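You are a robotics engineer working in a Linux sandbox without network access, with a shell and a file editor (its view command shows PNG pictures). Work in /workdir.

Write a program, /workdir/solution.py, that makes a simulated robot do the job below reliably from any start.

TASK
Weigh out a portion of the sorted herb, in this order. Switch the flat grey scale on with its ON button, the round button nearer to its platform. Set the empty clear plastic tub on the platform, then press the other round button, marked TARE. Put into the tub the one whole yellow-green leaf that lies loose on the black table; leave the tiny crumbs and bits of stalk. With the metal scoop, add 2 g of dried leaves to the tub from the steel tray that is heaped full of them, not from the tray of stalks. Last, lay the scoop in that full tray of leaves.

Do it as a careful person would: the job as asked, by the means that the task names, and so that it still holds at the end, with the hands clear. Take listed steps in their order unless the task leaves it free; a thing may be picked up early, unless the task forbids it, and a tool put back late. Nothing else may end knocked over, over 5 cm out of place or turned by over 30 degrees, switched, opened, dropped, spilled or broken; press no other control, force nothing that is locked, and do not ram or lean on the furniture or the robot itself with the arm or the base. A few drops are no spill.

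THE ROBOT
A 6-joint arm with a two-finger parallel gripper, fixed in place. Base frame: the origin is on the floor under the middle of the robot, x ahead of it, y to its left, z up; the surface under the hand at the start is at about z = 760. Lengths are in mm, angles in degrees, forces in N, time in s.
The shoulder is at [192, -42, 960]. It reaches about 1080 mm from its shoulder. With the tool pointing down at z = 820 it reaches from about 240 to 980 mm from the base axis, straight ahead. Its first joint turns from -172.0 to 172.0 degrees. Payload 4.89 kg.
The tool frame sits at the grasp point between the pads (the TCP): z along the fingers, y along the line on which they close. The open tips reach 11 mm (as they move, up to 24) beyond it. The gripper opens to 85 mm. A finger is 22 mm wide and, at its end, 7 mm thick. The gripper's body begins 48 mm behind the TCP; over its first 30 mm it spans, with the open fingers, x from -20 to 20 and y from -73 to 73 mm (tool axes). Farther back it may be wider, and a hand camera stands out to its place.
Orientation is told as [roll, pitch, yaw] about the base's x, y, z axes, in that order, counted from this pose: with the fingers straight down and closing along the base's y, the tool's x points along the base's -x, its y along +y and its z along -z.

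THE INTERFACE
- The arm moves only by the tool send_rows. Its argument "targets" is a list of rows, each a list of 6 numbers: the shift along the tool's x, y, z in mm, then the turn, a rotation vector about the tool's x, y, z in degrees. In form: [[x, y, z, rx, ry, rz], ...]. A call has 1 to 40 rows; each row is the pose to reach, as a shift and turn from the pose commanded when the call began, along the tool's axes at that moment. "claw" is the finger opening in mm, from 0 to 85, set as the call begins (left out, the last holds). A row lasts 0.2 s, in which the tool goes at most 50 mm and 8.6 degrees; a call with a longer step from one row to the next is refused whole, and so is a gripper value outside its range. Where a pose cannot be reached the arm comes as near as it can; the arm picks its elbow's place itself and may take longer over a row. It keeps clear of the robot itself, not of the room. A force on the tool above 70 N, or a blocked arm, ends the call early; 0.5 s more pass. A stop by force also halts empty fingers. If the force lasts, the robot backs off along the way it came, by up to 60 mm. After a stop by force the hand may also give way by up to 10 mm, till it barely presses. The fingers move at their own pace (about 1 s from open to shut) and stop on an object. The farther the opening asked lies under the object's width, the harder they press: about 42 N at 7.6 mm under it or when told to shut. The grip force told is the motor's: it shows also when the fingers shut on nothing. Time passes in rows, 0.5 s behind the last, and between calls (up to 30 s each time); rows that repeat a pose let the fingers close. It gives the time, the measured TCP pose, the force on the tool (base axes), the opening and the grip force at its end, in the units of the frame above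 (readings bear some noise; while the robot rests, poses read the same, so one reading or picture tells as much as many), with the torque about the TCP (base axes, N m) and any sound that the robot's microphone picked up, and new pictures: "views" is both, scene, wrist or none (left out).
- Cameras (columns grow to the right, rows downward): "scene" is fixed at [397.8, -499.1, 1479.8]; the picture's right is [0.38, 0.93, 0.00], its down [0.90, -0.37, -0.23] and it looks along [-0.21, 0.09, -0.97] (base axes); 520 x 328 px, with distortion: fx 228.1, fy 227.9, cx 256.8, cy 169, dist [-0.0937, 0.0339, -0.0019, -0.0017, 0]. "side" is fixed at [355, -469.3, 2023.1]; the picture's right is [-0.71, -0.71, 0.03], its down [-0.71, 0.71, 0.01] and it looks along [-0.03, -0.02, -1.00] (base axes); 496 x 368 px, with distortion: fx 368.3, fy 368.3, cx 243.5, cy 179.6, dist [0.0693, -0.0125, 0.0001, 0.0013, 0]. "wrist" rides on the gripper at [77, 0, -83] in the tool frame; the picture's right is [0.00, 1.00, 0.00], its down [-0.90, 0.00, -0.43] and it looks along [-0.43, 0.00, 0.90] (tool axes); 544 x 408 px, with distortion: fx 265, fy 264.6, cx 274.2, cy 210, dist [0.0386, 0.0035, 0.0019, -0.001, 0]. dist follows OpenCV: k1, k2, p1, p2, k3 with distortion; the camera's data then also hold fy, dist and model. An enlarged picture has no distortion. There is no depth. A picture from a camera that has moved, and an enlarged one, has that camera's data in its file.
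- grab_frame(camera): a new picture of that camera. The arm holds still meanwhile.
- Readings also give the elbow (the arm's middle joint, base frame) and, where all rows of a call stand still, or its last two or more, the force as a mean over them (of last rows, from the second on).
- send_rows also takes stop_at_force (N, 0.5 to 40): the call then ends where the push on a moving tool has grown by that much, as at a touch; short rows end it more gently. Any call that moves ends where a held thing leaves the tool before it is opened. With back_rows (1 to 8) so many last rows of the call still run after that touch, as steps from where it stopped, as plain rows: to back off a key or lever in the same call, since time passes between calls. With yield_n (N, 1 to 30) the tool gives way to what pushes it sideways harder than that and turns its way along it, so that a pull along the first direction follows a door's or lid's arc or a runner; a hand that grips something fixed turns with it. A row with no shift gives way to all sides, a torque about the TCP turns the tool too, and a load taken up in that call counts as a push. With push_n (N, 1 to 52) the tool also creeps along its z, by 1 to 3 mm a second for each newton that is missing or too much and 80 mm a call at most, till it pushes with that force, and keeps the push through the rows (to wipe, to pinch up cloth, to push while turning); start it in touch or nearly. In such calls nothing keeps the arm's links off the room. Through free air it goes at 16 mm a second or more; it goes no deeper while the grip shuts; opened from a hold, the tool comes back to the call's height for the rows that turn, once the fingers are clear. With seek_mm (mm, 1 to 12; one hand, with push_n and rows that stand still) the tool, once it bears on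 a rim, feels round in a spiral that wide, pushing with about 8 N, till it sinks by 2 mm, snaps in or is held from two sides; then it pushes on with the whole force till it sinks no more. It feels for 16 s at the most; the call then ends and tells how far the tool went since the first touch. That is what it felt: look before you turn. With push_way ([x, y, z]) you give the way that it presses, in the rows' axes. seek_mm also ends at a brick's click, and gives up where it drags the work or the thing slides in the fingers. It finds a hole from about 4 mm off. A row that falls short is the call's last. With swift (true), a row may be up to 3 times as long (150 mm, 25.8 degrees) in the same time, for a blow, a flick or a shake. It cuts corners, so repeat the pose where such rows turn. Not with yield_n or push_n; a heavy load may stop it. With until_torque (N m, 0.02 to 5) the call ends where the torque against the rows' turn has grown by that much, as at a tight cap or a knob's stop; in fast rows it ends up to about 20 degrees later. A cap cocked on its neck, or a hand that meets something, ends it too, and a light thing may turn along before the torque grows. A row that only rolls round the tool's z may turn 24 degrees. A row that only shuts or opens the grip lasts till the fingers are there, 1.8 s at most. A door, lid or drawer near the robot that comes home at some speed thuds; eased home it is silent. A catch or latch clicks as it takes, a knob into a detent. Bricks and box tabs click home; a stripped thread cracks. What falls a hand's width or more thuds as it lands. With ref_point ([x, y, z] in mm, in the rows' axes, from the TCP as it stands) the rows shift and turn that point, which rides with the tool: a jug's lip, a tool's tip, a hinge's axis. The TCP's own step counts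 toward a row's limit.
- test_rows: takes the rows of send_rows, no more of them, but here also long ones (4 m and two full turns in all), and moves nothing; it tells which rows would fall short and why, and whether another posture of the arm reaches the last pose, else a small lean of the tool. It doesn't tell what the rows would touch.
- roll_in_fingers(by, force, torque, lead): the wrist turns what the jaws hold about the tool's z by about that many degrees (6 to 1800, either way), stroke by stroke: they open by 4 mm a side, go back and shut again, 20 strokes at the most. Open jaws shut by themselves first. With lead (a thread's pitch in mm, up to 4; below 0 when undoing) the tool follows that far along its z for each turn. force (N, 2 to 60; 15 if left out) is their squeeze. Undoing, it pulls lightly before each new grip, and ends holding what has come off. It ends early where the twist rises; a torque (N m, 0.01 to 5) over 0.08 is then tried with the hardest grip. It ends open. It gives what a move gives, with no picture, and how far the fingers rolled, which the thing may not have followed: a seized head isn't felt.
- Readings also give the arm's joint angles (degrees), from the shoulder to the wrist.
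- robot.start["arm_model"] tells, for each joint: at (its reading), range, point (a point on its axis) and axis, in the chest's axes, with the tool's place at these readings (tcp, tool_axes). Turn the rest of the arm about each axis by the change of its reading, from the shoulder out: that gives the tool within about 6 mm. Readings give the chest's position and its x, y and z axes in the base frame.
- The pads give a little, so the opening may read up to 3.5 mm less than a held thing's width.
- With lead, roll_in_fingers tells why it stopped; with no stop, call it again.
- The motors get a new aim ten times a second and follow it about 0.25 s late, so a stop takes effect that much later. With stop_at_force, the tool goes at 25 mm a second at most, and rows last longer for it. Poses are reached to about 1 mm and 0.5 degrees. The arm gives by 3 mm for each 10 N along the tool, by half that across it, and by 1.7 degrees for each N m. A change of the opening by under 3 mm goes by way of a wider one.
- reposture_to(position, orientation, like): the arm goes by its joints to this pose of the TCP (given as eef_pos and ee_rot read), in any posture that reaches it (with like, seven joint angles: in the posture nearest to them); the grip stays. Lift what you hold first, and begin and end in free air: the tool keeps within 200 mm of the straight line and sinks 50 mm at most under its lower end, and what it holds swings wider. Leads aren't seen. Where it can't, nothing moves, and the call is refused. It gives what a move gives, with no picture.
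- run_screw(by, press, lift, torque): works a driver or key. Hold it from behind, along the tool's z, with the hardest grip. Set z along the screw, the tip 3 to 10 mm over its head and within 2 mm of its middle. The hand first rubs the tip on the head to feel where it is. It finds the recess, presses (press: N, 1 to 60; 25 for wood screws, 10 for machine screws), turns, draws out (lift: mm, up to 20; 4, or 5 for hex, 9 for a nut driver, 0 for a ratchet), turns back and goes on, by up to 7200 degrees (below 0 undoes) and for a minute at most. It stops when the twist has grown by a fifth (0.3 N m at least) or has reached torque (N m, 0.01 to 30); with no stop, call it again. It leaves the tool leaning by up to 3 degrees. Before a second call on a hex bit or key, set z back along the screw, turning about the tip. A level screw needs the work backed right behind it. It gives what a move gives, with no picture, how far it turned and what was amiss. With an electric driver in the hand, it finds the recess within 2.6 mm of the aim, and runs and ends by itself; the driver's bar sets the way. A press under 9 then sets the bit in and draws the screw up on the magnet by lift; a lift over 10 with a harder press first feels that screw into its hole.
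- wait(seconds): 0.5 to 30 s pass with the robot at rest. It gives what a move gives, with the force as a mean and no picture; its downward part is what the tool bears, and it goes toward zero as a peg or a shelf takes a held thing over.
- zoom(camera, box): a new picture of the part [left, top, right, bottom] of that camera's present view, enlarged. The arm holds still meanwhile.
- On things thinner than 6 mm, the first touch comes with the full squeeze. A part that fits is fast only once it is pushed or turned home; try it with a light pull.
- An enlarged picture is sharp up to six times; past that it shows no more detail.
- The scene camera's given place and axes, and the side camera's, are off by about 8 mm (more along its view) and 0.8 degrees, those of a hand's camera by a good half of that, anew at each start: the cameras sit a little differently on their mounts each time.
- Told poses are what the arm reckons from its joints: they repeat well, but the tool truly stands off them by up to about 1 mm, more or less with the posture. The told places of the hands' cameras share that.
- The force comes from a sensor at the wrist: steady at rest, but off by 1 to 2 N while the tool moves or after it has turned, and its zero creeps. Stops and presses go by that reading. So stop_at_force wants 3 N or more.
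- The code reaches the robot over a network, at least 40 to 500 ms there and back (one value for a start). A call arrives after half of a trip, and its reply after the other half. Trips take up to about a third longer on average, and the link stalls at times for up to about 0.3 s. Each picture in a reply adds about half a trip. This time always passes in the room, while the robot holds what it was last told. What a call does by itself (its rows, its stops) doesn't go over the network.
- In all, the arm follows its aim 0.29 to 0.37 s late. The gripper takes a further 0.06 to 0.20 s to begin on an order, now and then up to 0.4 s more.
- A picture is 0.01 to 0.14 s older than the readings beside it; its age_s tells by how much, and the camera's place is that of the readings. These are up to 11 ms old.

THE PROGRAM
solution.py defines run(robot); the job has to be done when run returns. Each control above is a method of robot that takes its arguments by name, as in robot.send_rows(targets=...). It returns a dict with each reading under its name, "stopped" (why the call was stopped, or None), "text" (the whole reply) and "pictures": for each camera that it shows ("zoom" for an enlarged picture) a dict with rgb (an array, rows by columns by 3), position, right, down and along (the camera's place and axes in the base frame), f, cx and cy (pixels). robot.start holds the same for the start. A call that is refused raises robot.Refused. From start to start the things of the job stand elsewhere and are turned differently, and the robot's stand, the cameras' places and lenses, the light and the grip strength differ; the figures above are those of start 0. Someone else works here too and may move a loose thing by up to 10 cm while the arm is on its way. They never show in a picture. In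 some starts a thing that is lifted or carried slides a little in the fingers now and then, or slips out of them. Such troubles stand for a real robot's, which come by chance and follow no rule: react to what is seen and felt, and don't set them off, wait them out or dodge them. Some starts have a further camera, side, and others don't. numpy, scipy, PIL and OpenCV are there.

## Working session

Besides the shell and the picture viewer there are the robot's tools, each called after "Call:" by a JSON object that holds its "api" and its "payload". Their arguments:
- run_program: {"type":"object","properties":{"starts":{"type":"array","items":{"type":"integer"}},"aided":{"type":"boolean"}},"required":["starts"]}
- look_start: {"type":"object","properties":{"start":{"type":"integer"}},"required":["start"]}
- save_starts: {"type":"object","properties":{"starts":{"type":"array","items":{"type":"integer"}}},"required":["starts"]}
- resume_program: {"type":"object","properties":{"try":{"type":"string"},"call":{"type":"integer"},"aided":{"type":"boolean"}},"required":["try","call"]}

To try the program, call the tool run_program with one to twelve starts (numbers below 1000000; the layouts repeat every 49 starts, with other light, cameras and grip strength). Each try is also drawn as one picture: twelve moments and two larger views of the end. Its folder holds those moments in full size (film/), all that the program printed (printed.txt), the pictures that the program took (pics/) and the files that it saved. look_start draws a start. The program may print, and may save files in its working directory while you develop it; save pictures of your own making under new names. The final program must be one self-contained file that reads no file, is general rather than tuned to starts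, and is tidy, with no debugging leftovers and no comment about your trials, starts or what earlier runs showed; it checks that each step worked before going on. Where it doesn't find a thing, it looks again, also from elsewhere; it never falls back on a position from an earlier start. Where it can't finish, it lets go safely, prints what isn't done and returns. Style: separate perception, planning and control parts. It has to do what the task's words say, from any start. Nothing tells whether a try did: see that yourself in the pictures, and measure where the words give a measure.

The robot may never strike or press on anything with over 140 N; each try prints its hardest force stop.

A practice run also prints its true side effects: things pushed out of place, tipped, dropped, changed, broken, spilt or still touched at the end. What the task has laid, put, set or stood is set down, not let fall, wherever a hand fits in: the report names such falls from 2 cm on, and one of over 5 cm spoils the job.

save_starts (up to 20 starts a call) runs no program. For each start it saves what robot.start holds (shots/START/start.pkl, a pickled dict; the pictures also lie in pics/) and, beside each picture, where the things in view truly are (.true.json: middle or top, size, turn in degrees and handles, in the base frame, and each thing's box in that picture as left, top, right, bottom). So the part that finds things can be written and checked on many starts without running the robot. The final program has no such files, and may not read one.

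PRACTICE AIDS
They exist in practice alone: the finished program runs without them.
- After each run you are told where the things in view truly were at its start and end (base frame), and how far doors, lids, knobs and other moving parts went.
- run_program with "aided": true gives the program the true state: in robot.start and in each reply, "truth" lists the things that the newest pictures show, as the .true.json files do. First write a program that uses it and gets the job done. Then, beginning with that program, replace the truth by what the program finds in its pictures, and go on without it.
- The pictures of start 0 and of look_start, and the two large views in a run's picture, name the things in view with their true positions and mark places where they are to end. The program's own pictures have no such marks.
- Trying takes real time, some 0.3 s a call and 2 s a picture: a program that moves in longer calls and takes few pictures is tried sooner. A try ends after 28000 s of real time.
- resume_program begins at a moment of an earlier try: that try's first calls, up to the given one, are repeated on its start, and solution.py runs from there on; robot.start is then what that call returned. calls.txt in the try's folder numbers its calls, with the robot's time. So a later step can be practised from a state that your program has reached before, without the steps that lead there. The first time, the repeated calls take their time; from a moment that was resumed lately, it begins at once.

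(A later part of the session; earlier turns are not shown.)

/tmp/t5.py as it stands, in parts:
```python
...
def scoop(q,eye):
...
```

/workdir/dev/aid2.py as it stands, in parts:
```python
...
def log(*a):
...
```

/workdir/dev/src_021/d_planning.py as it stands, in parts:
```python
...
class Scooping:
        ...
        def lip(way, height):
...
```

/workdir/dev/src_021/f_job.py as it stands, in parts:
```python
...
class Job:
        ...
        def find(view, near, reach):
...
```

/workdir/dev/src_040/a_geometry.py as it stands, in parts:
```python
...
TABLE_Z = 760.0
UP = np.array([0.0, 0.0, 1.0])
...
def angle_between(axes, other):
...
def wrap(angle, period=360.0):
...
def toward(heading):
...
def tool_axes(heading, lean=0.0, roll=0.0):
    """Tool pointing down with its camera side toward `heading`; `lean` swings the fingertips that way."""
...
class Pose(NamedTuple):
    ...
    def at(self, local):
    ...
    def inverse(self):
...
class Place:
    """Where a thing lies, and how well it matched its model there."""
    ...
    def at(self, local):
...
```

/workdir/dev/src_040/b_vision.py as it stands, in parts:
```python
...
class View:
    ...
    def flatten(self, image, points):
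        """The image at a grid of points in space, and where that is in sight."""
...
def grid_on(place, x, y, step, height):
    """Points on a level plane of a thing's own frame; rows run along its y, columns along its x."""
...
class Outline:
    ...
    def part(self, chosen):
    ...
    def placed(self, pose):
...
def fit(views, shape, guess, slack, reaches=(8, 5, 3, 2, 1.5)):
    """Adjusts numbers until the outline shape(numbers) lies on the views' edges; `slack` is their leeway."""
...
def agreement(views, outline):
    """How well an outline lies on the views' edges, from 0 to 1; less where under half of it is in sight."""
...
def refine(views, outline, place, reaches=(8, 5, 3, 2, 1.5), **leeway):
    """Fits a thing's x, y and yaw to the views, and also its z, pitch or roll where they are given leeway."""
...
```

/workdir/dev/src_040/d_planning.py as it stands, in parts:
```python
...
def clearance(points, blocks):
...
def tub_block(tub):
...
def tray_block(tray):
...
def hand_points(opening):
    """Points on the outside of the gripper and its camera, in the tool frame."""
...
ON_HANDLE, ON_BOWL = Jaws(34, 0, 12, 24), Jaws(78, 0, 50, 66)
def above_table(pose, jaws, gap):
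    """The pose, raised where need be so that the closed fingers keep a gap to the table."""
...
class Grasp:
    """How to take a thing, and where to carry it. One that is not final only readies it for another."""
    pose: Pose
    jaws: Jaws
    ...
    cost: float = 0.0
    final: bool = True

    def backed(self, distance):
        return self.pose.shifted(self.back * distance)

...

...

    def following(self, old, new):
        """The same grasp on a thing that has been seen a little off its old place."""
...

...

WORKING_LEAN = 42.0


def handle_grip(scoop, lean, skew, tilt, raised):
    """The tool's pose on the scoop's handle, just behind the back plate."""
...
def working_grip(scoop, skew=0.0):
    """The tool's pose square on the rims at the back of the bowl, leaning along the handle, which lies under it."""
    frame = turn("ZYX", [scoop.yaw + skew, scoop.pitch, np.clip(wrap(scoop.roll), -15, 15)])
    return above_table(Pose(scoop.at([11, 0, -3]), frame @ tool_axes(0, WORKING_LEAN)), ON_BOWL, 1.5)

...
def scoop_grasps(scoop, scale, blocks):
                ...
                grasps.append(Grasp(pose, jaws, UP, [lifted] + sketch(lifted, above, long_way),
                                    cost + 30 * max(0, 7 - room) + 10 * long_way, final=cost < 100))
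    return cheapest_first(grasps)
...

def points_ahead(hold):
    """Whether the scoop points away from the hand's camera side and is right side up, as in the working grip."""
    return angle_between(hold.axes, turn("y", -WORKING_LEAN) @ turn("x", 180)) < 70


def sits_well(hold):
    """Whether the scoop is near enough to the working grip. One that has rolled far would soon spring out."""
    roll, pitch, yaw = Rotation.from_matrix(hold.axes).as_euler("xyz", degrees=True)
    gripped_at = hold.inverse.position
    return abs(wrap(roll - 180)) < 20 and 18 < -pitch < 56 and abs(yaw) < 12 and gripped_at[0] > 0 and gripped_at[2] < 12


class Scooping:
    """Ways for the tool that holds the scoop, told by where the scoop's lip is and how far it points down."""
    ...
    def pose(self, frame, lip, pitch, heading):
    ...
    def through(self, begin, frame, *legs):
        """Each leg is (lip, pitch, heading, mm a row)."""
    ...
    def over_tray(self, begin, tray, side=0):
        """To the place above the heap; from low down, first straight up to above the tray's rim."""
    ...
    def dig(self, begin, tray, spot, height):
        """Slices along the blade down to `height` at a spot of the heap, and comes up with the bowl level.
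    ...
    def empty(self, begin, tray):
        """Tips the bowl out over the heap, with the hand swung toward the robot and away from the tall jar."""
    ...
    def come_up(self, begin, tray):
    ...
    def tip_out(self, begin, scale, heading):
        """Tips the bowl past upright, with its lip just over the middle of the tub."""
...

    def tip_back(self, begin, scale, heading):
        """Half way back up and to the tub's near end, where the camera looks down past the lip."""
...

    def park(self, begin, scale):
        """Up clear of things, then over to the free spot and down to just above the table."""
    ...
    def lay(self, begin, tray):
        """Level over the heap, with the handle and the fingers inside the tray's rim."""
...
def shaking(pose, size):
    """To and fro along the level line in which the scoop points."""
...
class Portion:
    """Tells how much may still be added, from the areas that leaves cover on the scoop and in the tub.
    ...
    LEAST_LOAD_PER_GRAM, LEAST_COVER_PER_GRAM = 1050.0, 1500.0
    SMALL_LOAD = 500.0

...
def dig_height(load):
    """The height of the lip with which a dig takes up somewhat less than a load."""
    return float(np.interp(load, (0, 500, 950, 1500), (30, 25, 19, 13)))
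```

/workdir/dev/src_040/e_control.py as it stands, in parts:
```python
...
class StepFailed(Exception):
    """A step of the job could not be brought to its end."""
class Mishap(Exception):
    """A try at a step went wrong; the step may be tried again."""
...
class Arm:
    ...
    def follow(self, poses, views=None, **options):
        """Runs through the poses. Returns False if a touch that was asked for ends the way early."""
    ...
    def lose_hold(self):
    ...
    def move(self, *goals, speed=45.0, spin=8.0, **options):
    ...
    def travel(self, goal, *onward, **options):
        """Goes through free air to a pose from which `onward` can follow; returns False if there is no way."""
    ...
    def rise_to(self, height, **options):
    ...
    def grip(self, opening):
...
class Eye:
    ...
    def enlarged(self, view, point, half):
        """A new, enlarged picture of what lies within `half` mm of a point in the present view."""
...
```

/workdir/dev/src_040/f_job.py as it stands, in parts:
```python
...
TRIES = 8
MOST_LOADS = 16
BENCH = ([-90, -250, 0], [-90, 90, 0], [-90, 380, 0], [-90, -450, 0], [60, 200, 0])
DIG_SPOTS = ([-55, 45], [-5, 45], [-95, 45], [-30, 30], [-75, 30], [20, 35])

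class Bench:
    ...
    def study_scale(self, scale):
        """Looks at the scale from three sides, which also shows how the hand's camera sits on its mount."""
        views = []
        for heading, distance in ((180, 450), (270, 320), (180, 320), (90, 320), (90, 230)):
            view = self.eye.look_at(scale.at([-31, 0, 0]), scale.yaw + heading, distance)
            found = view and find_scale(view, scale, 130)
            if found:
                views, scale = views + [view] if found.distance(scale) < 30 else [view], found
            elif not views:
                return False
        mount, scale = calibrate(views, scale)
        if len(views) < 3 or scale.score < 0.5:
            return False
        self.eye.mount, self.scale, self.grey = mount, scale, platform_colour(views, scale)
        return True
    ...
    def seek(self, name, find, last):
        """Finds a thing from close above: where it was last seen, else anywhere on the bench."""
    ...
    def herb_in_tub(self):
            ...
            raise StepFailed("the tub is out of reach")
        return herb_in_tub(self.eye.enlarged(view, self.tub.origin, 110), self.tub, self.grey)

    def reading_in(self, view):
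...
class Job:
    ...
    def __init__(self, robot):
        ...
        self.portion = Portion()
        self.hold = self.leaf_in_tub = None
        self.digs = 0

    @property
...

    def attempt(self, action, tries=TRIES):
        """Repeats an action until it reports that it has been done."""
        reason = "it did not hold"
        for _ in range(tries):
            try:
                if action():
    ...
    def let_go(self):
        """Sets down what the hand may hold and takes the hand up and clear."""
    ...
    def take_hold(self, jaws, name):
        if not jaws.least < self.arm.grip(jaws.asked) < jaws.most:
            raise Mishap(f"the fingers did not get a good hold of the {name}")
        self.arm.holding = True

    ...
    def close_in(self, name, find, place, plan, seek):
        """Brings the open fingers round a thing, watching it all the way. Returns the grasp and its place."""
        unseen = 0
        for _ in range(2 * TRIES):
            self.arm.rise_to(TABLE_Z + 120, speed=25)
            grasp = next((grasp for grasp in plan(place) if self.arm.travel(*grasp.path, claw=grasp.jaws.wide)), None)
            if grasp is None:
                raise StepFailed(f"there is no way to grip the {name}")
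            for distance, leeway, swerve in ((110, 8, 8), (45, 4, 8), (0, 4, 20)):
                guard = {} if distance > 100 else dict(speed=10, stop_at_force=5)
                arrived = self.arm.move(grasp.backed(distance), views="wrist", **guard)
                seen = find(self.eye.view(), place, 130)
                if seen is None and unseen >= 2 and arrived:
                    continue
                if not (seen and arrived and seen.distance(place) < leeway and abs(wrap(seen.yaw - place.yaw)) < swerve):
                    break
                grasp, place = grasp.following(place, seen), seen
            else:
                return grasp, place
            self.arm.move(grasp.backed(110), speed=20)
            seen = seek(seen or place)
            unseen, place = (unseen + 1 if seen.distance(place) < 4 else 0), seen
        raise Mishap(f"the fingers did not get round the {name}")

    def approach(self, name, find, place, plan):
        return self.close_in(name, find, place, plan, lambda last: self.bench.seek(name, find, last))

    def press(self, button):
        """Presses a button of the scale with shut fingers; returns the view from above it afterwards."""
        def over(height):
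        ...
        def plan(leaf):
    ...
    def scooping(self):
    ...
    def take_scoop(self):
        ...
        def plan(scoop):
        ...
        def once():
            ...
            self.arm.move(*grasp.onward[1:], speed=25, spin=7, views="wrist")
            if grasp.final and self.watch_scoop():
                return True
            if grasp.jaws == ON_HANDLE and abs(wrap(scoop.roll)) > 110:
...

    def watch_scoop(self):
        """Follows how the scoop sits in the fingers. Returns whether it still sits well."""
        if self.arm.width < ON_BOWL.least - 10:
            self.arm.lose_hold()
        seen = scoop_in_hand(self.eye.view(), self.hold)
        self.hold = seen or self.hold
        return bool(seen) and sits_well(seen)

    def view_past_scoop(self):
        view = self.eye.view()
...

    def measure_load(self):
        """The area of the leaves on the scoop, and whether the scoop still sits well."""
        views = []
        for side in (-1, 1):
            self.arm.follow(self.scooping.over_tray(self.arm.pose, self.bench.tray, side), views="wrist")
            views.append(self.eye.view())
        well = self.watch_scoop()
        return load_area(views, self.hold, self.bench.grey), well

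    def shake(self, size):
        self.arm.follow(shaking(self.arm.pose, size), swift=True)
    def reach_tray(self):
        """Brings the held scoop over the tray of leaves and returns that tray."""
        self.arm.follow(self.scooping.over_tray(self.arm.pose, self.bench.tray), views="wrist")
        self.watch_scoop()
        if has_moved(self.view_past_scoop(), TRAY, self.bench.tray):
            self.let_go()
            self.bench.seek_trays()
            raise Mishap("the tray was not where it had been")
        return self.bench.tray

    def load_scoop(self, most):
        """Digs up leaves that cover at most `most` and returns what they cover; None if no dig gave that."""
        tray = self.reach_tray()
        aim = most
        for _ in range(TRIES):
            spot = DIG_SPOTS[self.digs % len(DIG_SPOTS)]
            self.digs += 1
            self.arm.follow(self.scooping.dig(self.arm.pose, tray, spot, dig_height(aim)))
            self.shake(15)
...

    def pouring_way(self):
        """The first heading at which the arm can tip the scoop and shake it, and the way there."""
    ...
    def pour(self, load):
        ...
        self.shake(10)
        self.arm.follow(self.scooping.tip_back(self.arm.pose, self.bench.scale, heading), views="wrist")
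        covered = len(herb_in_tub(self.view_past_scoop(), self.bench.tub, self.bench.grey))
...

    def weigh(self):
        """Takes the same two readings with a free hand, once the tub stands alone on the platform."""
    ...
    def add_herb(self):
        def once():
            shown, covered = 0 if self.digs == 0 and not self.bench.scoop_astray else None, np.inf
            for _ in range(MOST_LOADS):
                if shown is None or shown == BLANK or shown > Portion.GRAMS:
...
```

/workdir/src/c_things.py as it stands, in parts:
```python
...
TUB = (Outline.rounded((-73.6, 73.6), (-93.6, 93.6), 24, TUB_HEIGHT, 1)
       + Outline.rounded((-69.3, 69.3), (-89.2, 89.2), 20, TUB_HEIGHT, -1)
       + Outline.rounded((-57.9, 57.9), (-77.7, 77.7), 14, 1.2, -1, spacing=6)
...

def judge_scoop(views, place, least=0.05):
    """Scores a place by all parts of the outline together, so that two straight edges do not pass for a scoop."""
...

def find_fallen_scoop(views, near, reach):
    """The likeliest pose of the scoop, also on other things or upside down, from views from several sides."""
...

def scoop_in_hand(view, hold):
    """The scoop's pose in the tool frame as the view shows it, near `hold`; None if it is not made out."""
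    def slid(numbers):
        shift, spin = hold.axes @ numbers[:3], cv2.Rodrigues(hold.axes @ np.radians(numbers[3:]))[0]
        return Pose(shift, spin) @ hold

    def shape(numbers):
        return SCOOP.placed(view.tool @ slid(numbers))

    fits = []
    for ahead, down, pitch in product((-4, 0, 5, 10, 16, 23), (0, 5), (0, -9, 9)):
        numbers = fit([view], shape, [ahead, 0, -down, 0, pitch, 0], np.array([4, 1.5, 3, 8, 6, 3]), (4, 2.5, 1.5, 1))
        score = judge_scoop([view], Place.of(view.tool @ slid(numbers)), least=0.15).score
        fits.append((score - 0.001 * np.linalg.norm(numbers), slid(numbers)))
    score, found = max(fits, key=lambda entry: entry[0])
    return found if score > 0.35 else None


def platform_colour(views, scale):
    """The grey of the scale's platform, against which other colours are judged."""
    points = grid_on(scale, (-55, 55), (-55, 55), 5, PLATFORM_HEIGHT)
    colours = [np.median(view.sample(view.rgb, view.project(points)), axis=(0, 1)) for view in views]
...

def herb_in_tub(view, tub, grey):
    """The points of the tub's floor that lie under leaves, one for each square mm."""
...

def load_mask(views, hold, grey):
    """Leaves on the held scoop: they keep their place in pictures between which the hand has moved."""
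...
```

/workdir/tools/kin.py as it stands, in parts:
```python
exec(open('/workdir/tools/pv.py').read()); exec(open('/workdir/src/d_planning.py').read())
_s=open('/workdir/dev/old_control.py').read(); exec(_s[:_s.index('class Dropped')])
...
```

```bash
cd /workdir && ls runs | tail -12; cat tools/rec.py; cat tools/lg.sh; cat tools/t_hand.py; ls runs/040* | head -30
```

```text
038_start9
039_start7
040_start0
040_start12
040_start15
040_start18
040_start21
040_start26
040_start29
040_start35
040_start7
040_start9
exec(open('/workdir/tools/pv.py').read())
def recs(run):
    out={}
    for r in pickle.load(open(f'/workdir/runs/{run}/rec.pkl','rb')):
        for n,x in list(r.items()):
            if isinstance(x,tuple) and len(x)==2 and isinstance(x[0],str): r[n]=Place(**x[1]) if x[0]=='Place' else Pose(*x[1])
        p,tool,op,mount=r['args']; p=dict(p,rgb=cv2.imdecode(np.frombuffer(r['png'],np.uint8),1)[...,::-1].copy())
        r['v']=View(p,tool and Pose(*tool),op,mount); out[r['tag']]=r
    return out
def B(r): return r['v'].rgb[...,::-1].copy()
#!/bin/sh
# lg.sh run_dir from_regex nlines
grep -v '^     no:' runs/$1/log.txt | sed -n "/$2/,\$p" | head -${3:-40} | cut -c1-${4:-170}
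import sys
exec(open('/workdir/tools/rec.py').read())
rows=[]; _j=judge_scoop; SC=[]
def judge_scoop(*a,**k):
    p=_j(*a,**k); SC.append(p.score); return p
for run in sys.argv[1:]:
    R=recs(run); ims=[]; o=''; hold=None; last=None
    for k,r in R.items():
        if (k.startswith('load') and k.endswith('_1')) or k.startswith('hover'):
            e0=Rotation.from_matrix(r['hold'].axes).as_euler('xyz',degrees=True)
            if hold is None or (-e0[1]>38 and last<33): hold=r['hold']; o+=' |'
            last=-e0[1]; v=r['v']; SC.clear(); t=time.time(); h=scoop_in_hand(v,hold); t=time.time()-t; hold=h or hold
            e=Rotation.from_matrix(hold.axes).as_euler('xyz',degrees=True); g=hold.inverse.position
            txt='%s%.0f/%.0f x%.0f z%.0f'%(k[0] if h else '?',wrap(e[0]-180),-e[1],g[0],g[2]); o+=' '+txt+' (%.0f),'%(100*max(SC))
            im=cv2.resize(B(r),None,fx=1.0,fy=1.0)
            for u in v.project(SCOOP.placed(v.tool@hold).points): cv2.circle(im,(int(round(u[0])),int(round(u[1]))),1,(0,255,0),-1)
            im=im[30:408,182:362].copy(); cv2.putText(im,txt,(2,15),0,0.5,(0,0,255),2); ims.append(im)
    print(run,o,'%.1fs'%t); ims=ims[:10]+[ims[0]*0]*(10-len(ims)); rows.append(np.hstack(ims))
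cv2.imwrite('/workdir/view/a.png',np.vstack(rows[:3]))
runs/040_start0:
calls.txt
film
film.png
log.txt
pics
printed.txt
rec.pkl
solution.py

runs/040_start12:
calls.txt
film
film.png
log.txt
pics
printed.txt
rec.pkl
solution.py

runs/040_start15:
calls.txt
film
film.png
log.txt
pics
printed.txt
rec.pkl
solution.py
```

```bash
cd /workdir && time python3 tools/t_hand2.py 040_start0 040_start9 040_start21 040_start29 040_start35 | cut -d'|' -f1,2
```

```text
040_start0
  l   1/42 x 10 z 2 (71) |  -3/24 x 11 z 4 (68) 
  h  -3/42 x -0 z-0 (75) |  -4/32 x 11 z 4 (70) 
  l  -2/42 x  4 z-0 (65) |   2/31 x  5 z 5 (71) 
  h  -2/42 x -1 z-3 (74) |  -2/34 x  5 z 4 (82) 
  l  -2/42 x -1 z-3 (64) |  -3/33 x  5 z 5 (75) 
  h  -3/42 x -1 z-3 (70) |  -3/34 x  5 z 4 (81) 
040_start9
  l  -1/42 x  4 z-2 (65) |   0/31 x  4 z 4 (62) 
  l  -1/42 x  4 z-3 (62) |   0/23 x  2 z 7 (60) 
  h  -1/42 x  5 z-2 (64) |  -2/31 x  6 z 4 (68) 
040_start21
  l  -0/42 x  4 z 4 (63) |   0/23 x  6 z 5 (54) 
  h   0/42 x -5 z 2 (70) |   6/32 x 12 z 3 (63) 
  l   4/42 x -5 z 2 (61) |   1/33 x -4 z 6 (51) 
  l  -3/42 x-11 z 1 (53) |   1/32 x-10 z 7 (56) 
  l  -4/42 x-15 z-5 (58) |   1/32 x-15 z 8 (68) 
  l   3/42 x-15 z-4 (44) |  -2/30 x-15 z 3 (63) 
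  l  -3/42 x  9 z 1 (63) |   1/22 x  9 z-2 (58) 
  h  -3/42 x 10 z 1 (67) |   3/31 x 11 z 4 (56) 
040_start29
  l   1/42 x  8 z-0 (73) |  -1/34 x  9 z 5 (73) 
  h  -1/42 x -0 z-0 (72) |  -0/32 x  9 z 5 (71) 
  l   2/42 x  1 z-5 (67) |  -0/33 x  3 z 5 (72) 
  h   7/42 x  2 z-4 (69) |  -2/33 x  3 z 5 (80) 
040_start35
  l  -0/42 x  9 z 1 (69) |  -1/32 x 10 z 4 (57) 
  h   0/42 x  4 z-2 (71) |  -0/33 x 11 z 4 (65) 
  l  -3/42 x -0 z-3 (72) |  -2/34 x  0 z 5 (74) 
  l  -1/42 x -1 z-5 (60) |   1/33 x  0 z 4 (69) 
  h  -0/42 x -2 z-4 (67) |   1/32 x  1 z 4 (80) 
  l  -3/42 x -5 z-4 (48) |   1/23 x -3 z 8 (68) 
  h  -3/42 x -9 z-4 (53) |  -0/31 x -9 z 2 (74) 
  l  -1/42 x -8 z-3 (45) |   2/22 x -9 z 3 (64) 
  l  -1/42 x  9 z 1 (71) |   2/32 x 10 z 4 (63) 
  h   1/42 x  2 z 1 (77) |   2/33 x 12 z 4 (72) 
  l  -4/42 x -2 z-5 (62) |   1/31 x -4 z 1 (72) 
  l  -3/42 x -4 z-5 (49) |  -0/24 x -0 z 7 (68) 
  l   0/42 x -4 z-5 (50) |  -6/31 x -3 z-0 (69) 
  h   2/42 x -4 z-3 (51) |   1/31 x -4 z-0 (74) 
  l  -1/42 x -5 z-4 (43) |   1/21 x -4 z 3 (70) 
  l  -6/42 x -0 z-4 (65) |   3/31 x  1 z 5 (70) 
  h   3/42 x -8 z-4 (70) |   0/34 x -4 z 4 (74) 
  l  -3/42 x -5 z-4 (56) |   1/31 x -5 z 5 (70) 
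  l  -0/42 x-16 z-4 (49) |  -2/30 x-12 z 3 (67) 
real	0m25.362s
user	0m25.127s
sys	0m0.178s
```

```bash
cd /workdir && grep -n "MISHAP\|stop:" runs/040_start26/log.txt | head -30 | cut -c1-200; echo; grep -n "MISHAP\|stop:\|raised" runs/040_start35/log.txt | cut -c1-200 | tail -20
```

```text
12:   stop: stopped in row 10: the force on the tool changed by as much as was asked; the commanded po [226.1, -528.8, 801.2] [0.0, -0.1, 1.3]
31:   stop: stopped in row 14: the force on the tool changed by as much as was asked; the commanded po [370.3, -524.1, 822.0] [0.7, 0.7, 0.8]
42:   stop: stopped in row 10: the force on the tool changed by as much as was asked; the commanded po [211.4, -514.4, 801.3] [0.1, 0.0, 1.8]
59:   stop: stopped in row 6: the force on the tool changed by as much as was asked; the commanded pos [346.4, -464.0, 779.6] [-0.3, 0.2, 1.0]
62:MISHAP the fingers did not get a good hold of the leaf
78:   stop: stopped in row 6: the force on the tool changed by as much as was asked; the commanded pos [345.8, -468.9, 779.6] [0.0, -0.3, 0.7]
81:   stop: stopped in row 5: the held thing left the tool; the commanded pose is now the measured one [337.8, -491.2, 859.4] [-1.0, -0.5, -0.8]
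82:MISHAP what the fingers held slipped out of them
98:   stop: stopped in row 5: the force on the tool changed by as much as was asked; the commanded pos [368.4, -457.8, 782.1] [0.0, -0.4, 0.3]
100:   stop: stopped in row 5: the force on the tool changed by as much as was asked; the commanded pos [289.3, -603.1, 808.9] [-0.1, -0.1, 0.7]
154:   stop: stopped in row 9: the held thing left the tool; the commanded pose is now the measured one [497.4, -583.8, 883.4] [-2.4, -1.8, -0.8]
155:MISHAP what the fingers held slipped out of them
189:   stop: stopped in row 4: the force on the tool changed by as much as was asked; the commanded pos [488.8, -685.0, 817.6] [-0.3, -1.0, 0.8]
203:   stop: stopped in row 4: the force on the tool changed by as much as was asked; the commanded pos [490.1, -686.4, 817.0] [-0.2, -0.7, 0.6]
217:   stop: stopped in row 4: the force on the tool changed by as much as was asked; the commanded pos [490.1, -686.0, 817.4] [0.1, -1.0, 0.6]
231:   stop: stopped in row 4: the force on the tool changed by as much as was asked; the commanded pos [489.9, -686.1, 817.5] [-0.2, -1.5, 0.8]
245:   stop: stopped in row 4: the force on the tool changed by as much as was asked; the commanded pos [489.4, -686.4, 817.4] [0.2, -1.3, 0.7]
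259:   stop: stopped in row 4: the force on the tool changed by as much as was asked; the commanded pos [489.6, -684.4, 818.1] [-0.2, -0.6, 0.5]
273:   stop: stopped in row 4: the force on the tool changed by as much as was asked; the commanded pos [489.6, -686.4, 817.9] [-0.1, -1.0, 0.6]
287:   stop: stopped in row 4: the force on the tool changed by as much as was asked; the commanded pos [488.8, -686.3, 817.0] [-0.6, -1.2, 0.8]
301:   stop: stopped in row 4: the force on the tool changed by as much as was asked; the commanded pos [488.6, -686.4, 817.1] [0.2, -0.8, 0.7]
315:   stop: stopped in row 4: the force on the tool changed by as much as was asked; the commanded pos [488.9, -686.2, 817.2] [0.0, -0.6, 0.1]
329:   stop: stopped in row 4: the force on the tool changed by as much as was asked; the commanded pos [488.8, -687.1, 816.7] [-0.1, -1.4, 0.6]
343:   stop: stopped in row 4: the force on the tool changed by as much as was asked; the commanded pos [488.8, -686.6, 817.1] [-0.6, -0.9, 0.5]
357:   stop: stopped in row 4: the force on the tool changed by as much as was asked; the commanded pos [490.1, -685.4, 818.4] [-0.1, -1.1, 1.0]
371:   stop: stopped in row 4: the force on the tool changed by as much as was asked; the commanded pos [489.2, -686.8, 817.2] [0.1, -0.9, 0.8]
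385:   stop: stopped in row 4: the force on the tool changed by as much as was asked; the commanded pos [489.3, -685.8, 817.4] [0.3, -0.3, 0.8]
399:   stop: stopped in row 4: the force on the tool changed by as much as was asked; the commanded pos [489.7, -686.1, 817.5] [-0.2, -0.3, -0.1]
411:MISHAP the fingers did not get round the scoop
428:   stop: stopped in row 4: the force on the tool changed by as much as was asked; the commanded pos [489.1, -686.4, 817.4] [-0.5, -1.0, 0.7]

81:MISHAP the fingers did not get a good hold of the leaf
109:   stop: stopped in row 5: the force on the tool changed by as much as was asked; the commanded pos [712.4, -88.0, 782.1] [-0.2, 0.3, 0.6]
111:   stop: stopped in row 5: the force on the tool changed by as much as was asked; the commanded pos [681.2, -322.5, 809.2] [-0.1, 0.2, 0.3]
128:   stop: stopped in row 11: the force on the tool changed by as much as was asked; the commanded po [629.8, 2.3, 795.4] [-0.5, 1.1, 0.4]
140:   stop: stopped in row 9: the held thing left the tool; the commanded pose is now the measured one [660.5, -19.2, 853.9] [-1.2, 0.8, -0.8]
141:MISHAP what the fingers held slipped out of them
142:294s #165 load_scoop raised Mishap('what the fingers held slipped out of them')
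211:MISHAP the scoop has slid in the fingers
212:520s #256 load_scoop raised Mishap('the scoop has slid in the fingers')
214:   stop: stopped in row 9: the force on the tool changed by as much as was asked; the commanded pos [624.9, -14.0, 797.8] [0.5, 0.5, 0.9]
239:   stop: stopped in row 3: the held thing left the tool; the commanded pose is now the measured one [619.9, 2.0, 797.8] [0.3, 1.0, 1.3]
240:MISHAP what the fingers held slipped out of them
301:MISHAP the scoop has slid in the fingers
302:836s #392 load_scoop raised Mishap('the scoop has slid in the fingers')
304:   stop: stopped in row 9: the force on the tool changed by as much as was asked; the commanded pos [628.2, -12.9, 798.4] [0.0, -0.1, 1.0]
344:   stop: stopped in row 23: the held thing left the tool; the commanded pose is now the measured on [922.1, -30.2, 914.6] [7.8, -0.8, -0.7]
345:MISHAP what the fingers held slipped out of them
346:963s #440 load_scoop raised Mishap('what the fingers held slipped out of them')
551:1023s #669 close_in raised StepFailed('there is no way to grip the scoop')
552:1023s #669 add_herb raised StepFailed('there is no way to grip the scoop')
```

```bash
cd /workdir && f=$(ls shots/0/pics/*wrist*.true.json shots/0/pics/*scene*.true.json 2>/dev/null | tail -1); ls shots/0/pics; python3 - <<'E'
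import json,glob
for f in glob.glob('/workdir/shots/0/pics/*.true.json'):
    d=json.load(open(f))
    L=d if isinstance(d,list) else d.get('things',d)
    for t in L:
        if 'scoop' in json.dumps(t): print(f,json.dumps(t))
E
ls runs/040_start0/pics | tail -5; sed -n 150,205p runs/040_start26/log.txt | cut -c1-150
```

```text
000_scene.json
000_scene.png
000_scene.true.json
000_side.json
000_side.png
000_side.true.json
000_wrist.json
000_wrist.png
000_wrist.true.json
/workdir/shots/0/pics/000_wrist.true.json {"name": "tea scoop", "centre": [479.0, -139.0, 777.0], "size": [169.0, 59.0, 35.0], "yaw": -102.0, "tilt": 0, "foot_top_z": [760.0, 795.0], "handles": [[467.0, -188.0, 780.0]]}
/workdir/shots/0/pics/000_side.true.json {"name": "tea scoop", "centre": [479.0, -139.0, 777.0], "size": [169.0, 59.0, 35.0], "yaw": -102.0, "tilt": 0, "foot_top_z": [760.0, 795.0], "handles": [[467.0, -188.0, 780.0]], "box": [110, 208, 155, 241]}
/workdir/shots/0/pics/000_scene.true.json {"name": "tea scoop", "centre": [479.0, -139.0, 777.0], "size": [169.0, 59.0, 35.0], "yaw": -102.0, "tilt": 0, "foot_top_z": [760.0, 795.0], "handles": [[467.0, -188.0, 780.0]], "box": [345, 189, 393, 212]}
223_zoom.png
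225_wrist.json
225_wrist.png
226_zoom.json
226_zoom.png
431s #186 p79   scoop_in_hand = Pose[-5.8, 2.3, 1.6][-168.2, -23.3, -1.2]
431s #186 p79   load_area = 1220.45
431s #186 p79   load_scoop = 1220.45
431s #186 > pour
   stop: stopped in row 9: the held thing left the tool; the commanded pose is now the measured one [497.4, -583.8, 883.4] [-2.4, -1.8, -0.8]
MISHAP what the fingers held slipped out of them
434s #187 pour raised Mishap('what the fingers held slipped out of them')
434s #187 > let_go
436s #188 p80   grip = 30.80
437s #189 > weigh
437s #189 > study_scoop
447s #198 p86   find_fallen_scoop = P(495,-670,38 y67 p-26 r-13 s0.63)
     no: would fall short: row 1, 2 (row 1: joint 3 at its end (1 is at the shoulder); short by 12.0 mm and 16.0 degree
     no: would fall short: row 5, 6, 7, 8, 9 (row 5: joint 6 at its end (1 is at the shoulder); short by 2.0 mm and 11.
     no: would fall short: row 1 (row 1: joint 3 at its end (1 is at the shoulder); short by 42.0 mm and 4.0 degrees; n
462s #210 p92   find_fallen_scoop = P(495,-671,40 y68 p-22 r-13 s0.66)
462s #210 p92   study_scoop = P(495,-671,40 y68 p-22 r-13 s0.66)
462s #210 > let_go
467s #211 p92   grip = 85.10
467s #211 > place_tub
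467s #211 > seek tub
470s #213 p93   find_tub = P(305,-586,21 y-45 p-0 r-0 s0.74)
470s #213 p93   seek = P(305,-586,21 y-45 p-0 r-0 s0.74)
474s #216 p95   read_display = 0
covered 1987
477s #219 p97   weigh = [0,2625]
477s #219 > study_scoop
     no: would fall short: row 1, 2 (row 1: joint 3 at its end (1 is at the shoulder); short by 12.0 mm and 16.0 degree
     no: would fall short: row 5, 6, 7, 8, 9 (row 5: joint 6 at its end (1 is at the shoulder); short by 2.0 mm and 11.
     no: would fall short: row 1 (row 1: joint 3 at its end (1 is at the shoulder); short by 42.0 mm and 4.0 degrees; n
488s #231 p103   find_fallen_scoop = P(495,-669,41 y68 p-23 r-13 s0.63)
     no: would fall short: row 1, 2 (row 1: joint 3 at its end (1 is at the shoulder); short by 11.0 mm and 16.0 degree
     no: would fall short: row 5, 6, 7, 8, 9 (row 5: joint 6 at its end (1 is at the shoulder); short by 2.0 mm and 11.
     no: would fall short: row 1 (row 1: joint 3 at its end (1 is at the shoulder); short by 41.0 mm and 4.0 degrees; n
503s #243 p109   find_fallen_scoop = P(494,-671,40 y68 p-24 r-13 s0.67)
503s #243 p109   study_scoop = P(494,-671,40 y68 p-24 r-13 s0.67)
503s #243 > close_in scoop
513s #246 p110   follow_scoop = P(493,-670,40 y67 p-24 r-13 s0.65)
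516s #247 p111   follow_scoop = P(493,-670,40 y68 p-24 r-13 s0.61)
   stop: stopped in row 4: the force on the tool changed by as much as was asked; the commanded pos [488.8, -685.0, 817.6] [-0.3, -1.0, 0.8]
518s #248 p112   follow_scoop = P(495,-671,40 y67 p-24 r-13 s0.61)
521s #249 > study_scoop
     no: would fall short: row 1, 2 (row 1: joint 3 at its end (1 is at the shoulder); short by 14.0 mm and 19.0 degree
     no: would fall short: row 5, 6, 7, 8, 9 (row 5: joint 6 at its end (1 is at the shoulder); short by 2.0 mm and 11.
     no: would fall short: row 1 (row 1: joint 3 at its end (1 is at the shoulder); short by 43.0 mm and 4.0 degrees; n
531s #261 p118   find_fallen_scoop = P(499,-671,41 y66 p-20 r-2 s0.65)
     no: would fall short: row 1, 2 (row 1: joint 3 at its end (1 is at the shoulder); short by 15.0 mm and 19.0 degree
     no: would fall short: row 5, 6, 7, 8, 9 (row 5: joint 6 at its end (1 is at the shoulder); short by 2.0 mm and 11.
     no: would fall short: row 1 (row 1: joint 3 at its end (1 is at the shoulder); short by 45.0 mm and 4.0 degrees; n
545s #273 p124   find_fallen_scoop = P(498,-673,38 y66 p-25 r-3 s0.68)
545s #273 p124   study_scoop = P(498,-673,38 y66 p-25 r-3 s0.68)
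554s #276 p125   follow_scoop = P(496,-673,38 y66 p-25 r-3 s0.66)
558s #277 p126   follow_scoop = P(496,-672,38 y66 p-25 r-3 s0.66)
   stop: stopped in row 4: the force on the tool changed by as much as was asked; the commanded pos [490.1, -686.4, 817.0] [-0.2, -0.7, 0.6]
560s #278 p127   follow_scoop = P(496,-672,38 y66 p-25 r-3 s0.60)
562s #279 > study_scoop
```

```bash
cd /workdir && cat > /tmp/e1.py <<'E'
exec(open('/workdir/tools/ed.py').read())
edit('c_things.py',
(('def judge_scoop(views, place, least=0.05):','def find_fallen_scoop'),
'''def agreement_by_parts(views, outline, pose, least):
    """Scores all parts of the scoop's outline together, so that two straight edges do not pass for a scoop."""
    x, y, _ = outline.points.T
    side, handle = (x > 1) & (x < 70), x < -1
    parts = (x >= 70, np.abs(x) <= 1, side & (y > 0), side & (y < 0), handle & (y > 0), handle & (y <= 0))
    scores = np.array([agreement(views, outline.part(part).placed(pose)) for part in parts if part.any()])
    return float(np.exp(np.log(scores + least).mean()) - least)


def judge_scoop(views, place):
    sunk = place.at(SCOOP_POINTS)[:, 2].min() < TABLE_Z - 7
    return replace(place, score=0.0 if sunk else agreement_by_parts(views, SCOOP, place.pose, 0.05))


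'''),
(('def scoop_in_hand(view, hold):','def platform_colour'),
'''def scoop_in_hand(view, hold):
    """The scoop's pose in the tool frame, where it may have slid from `hold`; None if it is not made out.

    A tilt looks much like a slide along the scoop's length, so it is taken only where it matches clearly better.
    """
    def slid(numbers):
        return Pose(hold.axes @ numbers[:3], cv2.Rodrigues(hold.axes @ np.radians(numbers[3:]))[0]) @ hold

    def shape(numbers):
        return BOWL.placed(view.tool @ slid(numbers))

    fits = []
    for ahead, down, tilt in product(range(-5, 31, 5), (2, 7), (0, 10, -10, -20)):
        slack = np.array([4, 1.5, 2, 6, 3 if tilt else 0.3, 2])
        found = slid(fit([view], shape, [ahead, 0, -down, 0, tilt, 0], slack, (4, 2.5, 1.5, 1)))
        fits.append((agreement_by_parts([view], BOWL, view.tool @ found, 0.15) - 0.04 * bool(tilt), found))
    score, found = max(fits, key=lambda entry: entry[0])
    return found if score > 0.35 else None


'''),
(('def herb_in_tub(view, tub, grey):','def load_mask'),
'''def herb_in_tub(views, tub, grey):
    """The points of the tub's floor that lie under leaves, one for each square mm."""
    points = grid_on(tub, (-62, 62), (-82, 82), 1.0, 5)
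    covered = np.zeros(points.shape[:2], bool)
    for view in views:
        rgb, seen = view.flatten(view.rgb, points)
        covered[seen] = plant_mask(rgb, grey)[seen]
    return points[covered]


'''))
edit('d_planning.py',
('''    """How to take a thing, and where to carry it. One that is not final only readies it for another."""
''','''    """How to take a thing, and where to carry it. The hand may be stopped `spare` mm short of the pose."""
'''),
('''    final: bool = True

''','''    spare: float = 0.0

'''),
('''    def following(self, old, new):''','''    def is_like(self, pose):
        return np.linalg.norm(self.pose.position - pose.position) < 14 and angle_between(self.pose.axes, pose.axes) < 14

    def following(self, old, new):'''),
('''WORKING_LEAN = 42.0
''','''WORKING_LEAN = 42.0
WORKING_GRIP = Pose(np.array([21.0, 0.0, -3.0]), tool_axes(0, WORKING_LEAN))
FIT_TO_DIG, FIT_TO_POUR = 1.0, 1.7
'''),
('''    return above_table(Pose(scoop.at([11, 0, -3]), frame @ tool_axes(0, WORKING_LEAN)), ON_BOWL, 1.5)''',
'''    return above_table(Pose(scoop.origin, frame) @ WORKING_GRIP, ON_BOWL, 1.5)'''),
('''cost + 30 * max(0, 7 - room) + 10 * long_way, final=cost < 100))''','''cost + 30 * max(0, 7 - room) + 10 * long_way, spare=11))'''),
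(('def points_ahead(hold):','class Scooping'),
'''def points_ahead(hold):
    """Whether the scoop points away from the hand's camera side and is right side up, as in the working grip."""
    return angle_between(hold.axes, WORKING_GRIP.inverse.axes) < 70


def strayed(hold):
    """How far the scoop sits from the working grip, as a share of the slide or turn with which it can still dig."""
    spin = Rotation.from_matrix(WORKING_GRIP.axes @ hold.axes).as_rotvec(degrees=True)
    slide = hold.inverse.position - WORKING_GRIP.position
    return float(np.abs(np.r_[spin / (12, 7, 8), slide / (14, 8, 11)]).max())


'''),
(('    def tip_back(self, begin, scale, heading):','    def park('),
'''    def tip_back(self, begin, scale, heading, along):
        """Half way back up, with the lip `along` mm past the tub's middle; the camera looks down past the lip."""
        return self.through(begin, scale, (UP * 88 + toward(heading) * along, 40, heading, 22))

'''),
('(0, 500, 950, 1500), (30, 25, 19, 13)','(0, 500, 950, 1300), (30, 25, 19, 15)'),
('SMALL_LOAD = 500.0','SMALL_LOAD = 420.0'))
edit('f_job.py',
('''MOST_LOADS = 16
''','''MOST_LOADS = 16
MOST_SECONDS = 2400
'''),
('herb_in_tub(self.eye.enlarged(view, self.tub.origin, 110), self.tub, self.grey)','herb_in_tub([self.eye.enlarged(view, self.tub.origin, 110)], self.tub, self.grey)'),
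('''        self.hold = self.leaf_in_tub = None
''','''        self.hold = self.leaf_in_tub = None
        self.vain_grips = []
'''),
('''    def attempt(self, action, tries=TRIES):
        """Repeats an action until it reports that it has been done."""
        reason = "it did not hold"
        for _ in range(tries):
''','''    def rounds(self, count):
        """Counts off tries, as long as the job has not run far over its time."""
        for number in range(count):
            if self.arm.reply["time_s"] > MOST_SECONDS:
                raise StepFailed("the job has taken too long")
            yield number

    def attempt(self, action, tries=TRIES):
        """Repeats an action until it reports that it has been done."""
        reason = "it did not hold"
        for _ in self.rounds(tries):
'''),
(('        unseen = 0\n','    def approach('),
'''        unseen = 0
        for _ in self.rounds(TRIES):
            self.arm.rise_to(TABLE_Z + 120, speed=25)
            grasps = sorted(plan(place), key=lambda grasp: sum(map(grasp.is_like, self.vain_grips)) // 2)
            grasp = next((grasp for grasp in grasps if self.arm.travel(*grasp.path, claw=grasp.jaws.wide)), None)
            if grasp is None:
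                raise StepFailed(f"there is no way to grip the {name}")
            for distance, leeway, swerve in ((110, 8, 8), (45, 4, 8), (0, 4, 20)):
                guard = {} if distance > 100 else dict(speed=10, stop_at_force=5)
                arrived = (self.arm.move(grasp.backed(distance), views="wrist", **guard)
                           or np.linalg.norm(self.arm.pose.position - grasp.pose.position) < grasp.spare)
                seen = find(self.eye.view(), place, 130)
                if not arrived:
                    self.vain_grips.append(grasp.pose)
                    break
                if seen and seen.distance(place) < leeway and abs(wrap(seen.yaw - place.yaw)) < swerve:
                    grasp, place = grasp.following(place, seen), seen
                elif seen or unseen < 2:
                    break
            else:
                return grasp, place
            self.arm.move(grasp.backed(110), speed=20)
            seen = seek(seen or place)
            unseen, place = (unseen + 1 if seen.distance(place) < 4 else 0), seen
        raise Mishap(f"the fingers did not get round the {name}")

'''),
('''        if not jaws.least < self.arm.grip(jaws.asked) < jaws.most:
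''','''        if not jaws.least < self.arm.grip(jaws.asked) < jaws.most:
            self.vain_grips.append(self.arm.pose)
'''),
('''            if grasp.final and self.watch_scoop():
''','''            if strayed(self.hold) < 2 and self.watch_scoop() < FIT_TO_DIG:
'''),
(('    def watch_scoop(self):','    def view_past_scoop'),
'''    def watch_scoop(self):
        """Follows how the scoop sits in the fingers. Returns how far it has strayed from the working grip."""
        if self.arm.width < ON_BOWL.least - 10:
            self.arm.lose_hold()
        seen = scoop_in_hand(self.eye.view(), WORKING_GRIP.inverse)
        self.hold = seen or self.hold
        return strayed(seen) if seen else np.inf

'''),
(('    def measure_load(self):','    def shake('),
'''    def measure_load(self):
        """The area of the leaves on the scoop, and how far the scoop has strayed in the fingers."""
        views = []
        for side in (-1, 1):
            self.arm.follow(self.scooping.over_tray(self.arm.pose, self.bench.tray, side), views="wrist")
            views.append(self.eye.view())
        seat = self.watch_scoop()
        return load_area(views, self.hold, self.bench.grey), seat

'''),
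(('    def load_scoop(self, most):','    def pouring_way'),
'''    def empty_scoop(self):
        """Tips the scoop out over the heap till hardly anything clings to it. Returns how far it has strayed."""
        for size in (10, 14, 14):
            self.arm.follow(self.scooping.empty(self.arm.pose, self.bench.tray))
            self.shake(size)
            self.arm.follow(self.scooping.come_up(self.arm.pose, self.bench.tray))
            load, seat = self.measure_load()
            if load < Portion.SMALL_LOAD or FIT_TO_POUR < seat < np.inf:
                break
        return seat

    def load_scoop(self, most):
        """Digs up leaves that cover at most `most` and returns what they cover; None if no dig gave that."""
        tray = self.reach_tray()
        aim, seat = most, self.watch_scoop()
        for _ in range(TRIES):
            if seat > FIT_TO_DIG:
                raise Mishap("the scoop has slid in the fingers")
            spot = DIG_SPOTS[self.digs % len(DIG_SPOTS)]
            self.digs += 1
            self.arm.follow(self.scooping.dig(self.arm.pose, tray, spot, dig_height(aim)))
            self.shake(15)
            load, seat = self.measure_load()
            if seat < FIT_TO_POUR and most / 4 < load <= most:
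                return load
            if load > most or seat > FIT_TO_DIG and load > 0:
                seat = self.empty_scoop()
            aim = 0.7 * min(aim, most) if load > most else aim + 250
        return None

    def hover(self, speed):
        """Holds the scoop over the tub and sees that all is in place. Returns how far the scoop has strayed."""
        self.arm.follow(self.scooping.hover(self.arm.pose, self.bench.scale, speed), views="wrist")
        seat = self.watch_scoop()
        if refine([self.view_past_scoop()], TUB, self.bench.tub, (4, 3, 2, 1.5), x=3, y=3, yaw=2).score < 0.42:
            raise Mishap("the tub was not where it had been")
        return seat

'''),
(('''        self.arm.follow(self.scooping.tip_back(self.arm.pose, self.bench.scale, heading), views="wrist")''','    def weigh('),
'''        views = []
        for along in (-50, 15):
            self.arm.follow(self.scooping.tip_back(self.arm.pose, self.bench.scale, heading, along), views="wrist")
            views.append(self.view_past_scoop())
        covered = len(herb_in_tub(views, self.bench.tub, self.bench.grey))
        seat = self.hover(25)
        shown = self.bench.reading_in(self.eye.view())
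        if seat > FIT_TO_DIG:
            self.let_go()
        return shown, covered

'''),
('''            for _ in range(MOST_LOADS):''','''            for _ in self.rounds(MOST_LOADS):'''),
('''        self.arm.follow(self.scooping.over_tray(self.arm.pose, self.bench.tray), views="wrist")
        self.watch_scoop()
        if has_moved''','''        self.arm.follow(self.scooping.over_tray(self.arm.pose, self.bench.tray), views="wrist")
        seat = self.watch_scoop()
        if has_moved'''),
('''        """Brings the held scoop over the tray of leaves and returns that tray."""''','''        """Brings the held scoop over the tray of leaves. Returns how far it has strayed in the fingers."""'''),
('''            raise Mishap("the tray was not where it had been")
        return self.bench.tray''','''            raise Mishap("the tray was not where it had been")
        return seat'''),
('''        tray = self.reach_tray()
        aim, seat = most, self.watch_scoop()
''','''        aim, seat = most, self.reach_tray()
'''),
('self.scooping.dig(self.arm.pose, tray, spot','self.scooping.dig(self.arm.pose, self.bench.tray, spot'),
('''            tray = self.reach_tray()
            self.arm.follow(self.scooping.lay(self.arm.pose, tray))''','''            self.reach_tray()
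            self.arm.follow(self.scooping.lay(self.arm.pose, bench.tray))'''),
)
E
python3 /tmp/e1.py && cat tools/ed.py && grep -n "final\|sits_well" src/*.py; cat tools/pv.py; ls tools
```

```text
def edit(p,*pairs):
    p='/workdir/src/'+p; s=open(p).read()
    for a,b in pairs:
        if isinstance(a,tuple):
            i=s.index(a[0]); j=s.index(a[1],i) if a[1] else len(s); s=s[:i]+b+s[j:]
        else:
            assert a in s,a
            s=s.replace(a,b)
    open(p,'w').write(s)
import time
exec(open('/workdir/tools/data.py').read())
for _f in ('a_geometry','b_vision','c_things'):
    try: exec(open(f'/workdir/src/{_f}.py').read())
    except FileNotFoundError: pass
def view(r,mount=np.zeros(6)): return View(pic(r),pose_of(r),r['width'],mount)
def scale_of(r):
    t=r['truth']['scale platform_top']; return Place(*t['top'][:2],760,t['yaw']+90)
def place_of(r,n,dyaw=0):
    t=r['truth'][n]; return Place(*t['centre'][:2],760,t['yaw']+dyaw)
def draw(v,outs=(),k=1,mask=True):
    im=v.rgb[...,::-1].copy()
    if mask: im[v.clear==0,2]=110
    if k!=1: im=cv2.resize(im,None,fx=k,fy=k,interpolation=cv2.INTER_CUBIC)
    for o,c in zip(outs,[(0,255,0),(0,0,255),(255,0,255),(255,255,0)]*5):
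        for u in (v.project(o.points)+.5)*k-.5:
            if 0<=u[0]<im.shape[1]-1 and 0<=u[1]<im.shape[0]-1: im[int(round(u[1])),int(round(u[0]))]=c
    return im
def crop(v,outs,k=3,pad=20,size=(400,300)):
    u=v.project(outs[0].points); c=(u.min(0)+u.max(0))/2; k=min(size[0]/(np.ptp(u[:,0])+pad),size[1]/(np.ptp(u[:,1])+pad))
    M=np.array([[k,0,size[0]/2-k*c[0]],[0,k,size[1]/2-k*c[1]]])
    im=cv2.warpAffine(v.rgb[...,::-1],M,size,flags=cv2.INTER_CUBIC)
    for o,col in zip(outs,[(0,255,0),(0,0,255),(255,0,255),(255,255,0)]*5):
        for p in v.project(o.points)@M[:,:2].T+M[:,2]:
            if np.all(np.abs(p)<1e4): cv2.circle(im,(int(round(p[0])),int(round(p[1]))),1,col,-1)
    return im
def err(p,t,period=360): 
    l=t.local(p.origin); return np.array([l[0],l[1],wrap(p.yaw-t.yaw,period)])
np.set_printoptions(precision=1,suppress=True,linewidth=220)
MM=pickle.load(open('/workdir/tools/mounts.pkl','rb'))
def rr(q,q0,rad,sg,sp=4):
    m=Outline.rounded((-q0[0],q0[0]),(-q0[1],q0[1]),rad,q[2],sg,sp)
    m.points[:,:2]*=np.array(q[:2])/q0[:2]; return m
import json
def truth(s):
    T={}
    for f in glob.glob(f'/workdir/shots/{s}/pics/*.true.json'):
        J=json.load(open(f)); J=J if isinstance(J,list) else J.get('things',J)
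        for t in J: T[t['name']+('_top' if 'top' in t else '')]=t
    return {'truth':T}
data.py
ed.py
fall2.pkl
herb.sh
holds.py
ikscan.py
kin.py
lcds.pkl
leaf.sh
lg.sh
mkstate.py
mont.py
mounts.pkl
pv.py
rec.py
rect.py
summ.py
t_disp.py
t_fall.py
t_fall2.py
t_fall3.py
t_fs.py
t_hand.py
t_hand2.py
t_kin.py
t_kin2.py
t_kin3.py
t_kin4.py
t_kin5.py
t_kin6.py
t_kin7.py
t_leafroom.py
t_load.py
t_load2.py
t_loads.py
t_pours.py
t_pours2.py
t_rd.py
t_rd2.py
t_vis.py
tri.py
```

```bash
cd /workdir && cat > /tmp/e2.py <<'E'
exec(open('/workdir/tools/ed.py').read())
edit('f_job.py',('if load > most or seat > FIT_TO_DIG and load > 0:','if load > (most if seat < FIT_TO_DIG else Portion.SMALL_LOAD):'))
E
python3 /tmp/e2.py; cat > /tmp/t.py <<'E'
exec(open('/workdir/tools/pv.py').read()); exec(open('/workdir/src/d_planning.py').read())
scale=Place(0,0); tub=Place(0,0,TABLE_Z+21); tray=Place(260,294)
for x,z,lean in ((11,1,42),(21,1,42),(23,-3,42),(21,4,32),(21,4,52)):
    hold=Pose(np.array([x,0,z]),tool_axes(0,lean)).inverse; S=Scooping(hold); H=hand_points(60)
    p0=S.pose(scale,[0,15,115],-3,88)
    o=[]
    for h in S.POUR_HEADINGS:
        w=S.tip_out(p0,scale,h); w+=shaking(w[-1],10); w+=S.tip_back(w[-1],scale,h,-50); w+=S.tip_back(w[-1],scale,h,15)
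        o.append((round(min(clearance(p.at(H),[tub_block(tub)]) for p in w)),round(min(p.at(H)[:,2].min() for p in w)-760),round(min(clearance((p@hold).at(SCOOP_POINTS),[tub_block(tub)]) for p in w))))
    p0=S.pose(tray,[-50,30,105],-5,70); w=S.empty(p0,tray)
    e=round(min(p.at(H)[:,2].min() for p in w)-760)
    w=S.dig(p0,tray,[-55,45],15); d=round(min(p.at(H)[:,2].min() for p in w)-760),round(min(clearance(p.at(H),[tray_block(tray)]) for p in w))
    print(x,z,lean,o,e,d,round(strayed(hold),2))
sc=Place(0,0,TABLE_Z+27.5,0,0,12.8); print(strayed(working_grip(sc).inverse@sc.pose),(working_grip(sc).inverse@sc.pose).inverse.position)
E
python3 /tmp/t.py
```

```text
11 1 42 [(35, 78, 27), (32, 78, 25), (36, 78, 31)] 63 (51, 18) 0.71
21 1 42 [(26, 69, 27), (26, 69, 25), (28, 69, 31)] 53 (49, 22) 0.36
23 -3 42 [(26, 68, 27), (24, 68, 25), (26, 68, 31)] 53 (44, 19) 0.14
21 4 32 [(22, 71, 29), (19, 71, 25), (27, 71, 31)] 61 (53, 21) 1.43
21 4 52 [(42, 86, 27), (42, 86, 25), (42, 86, 31)] 53 (51, 23) 1.43
0.5363021237762632 [21.   1.3  2.9]
```

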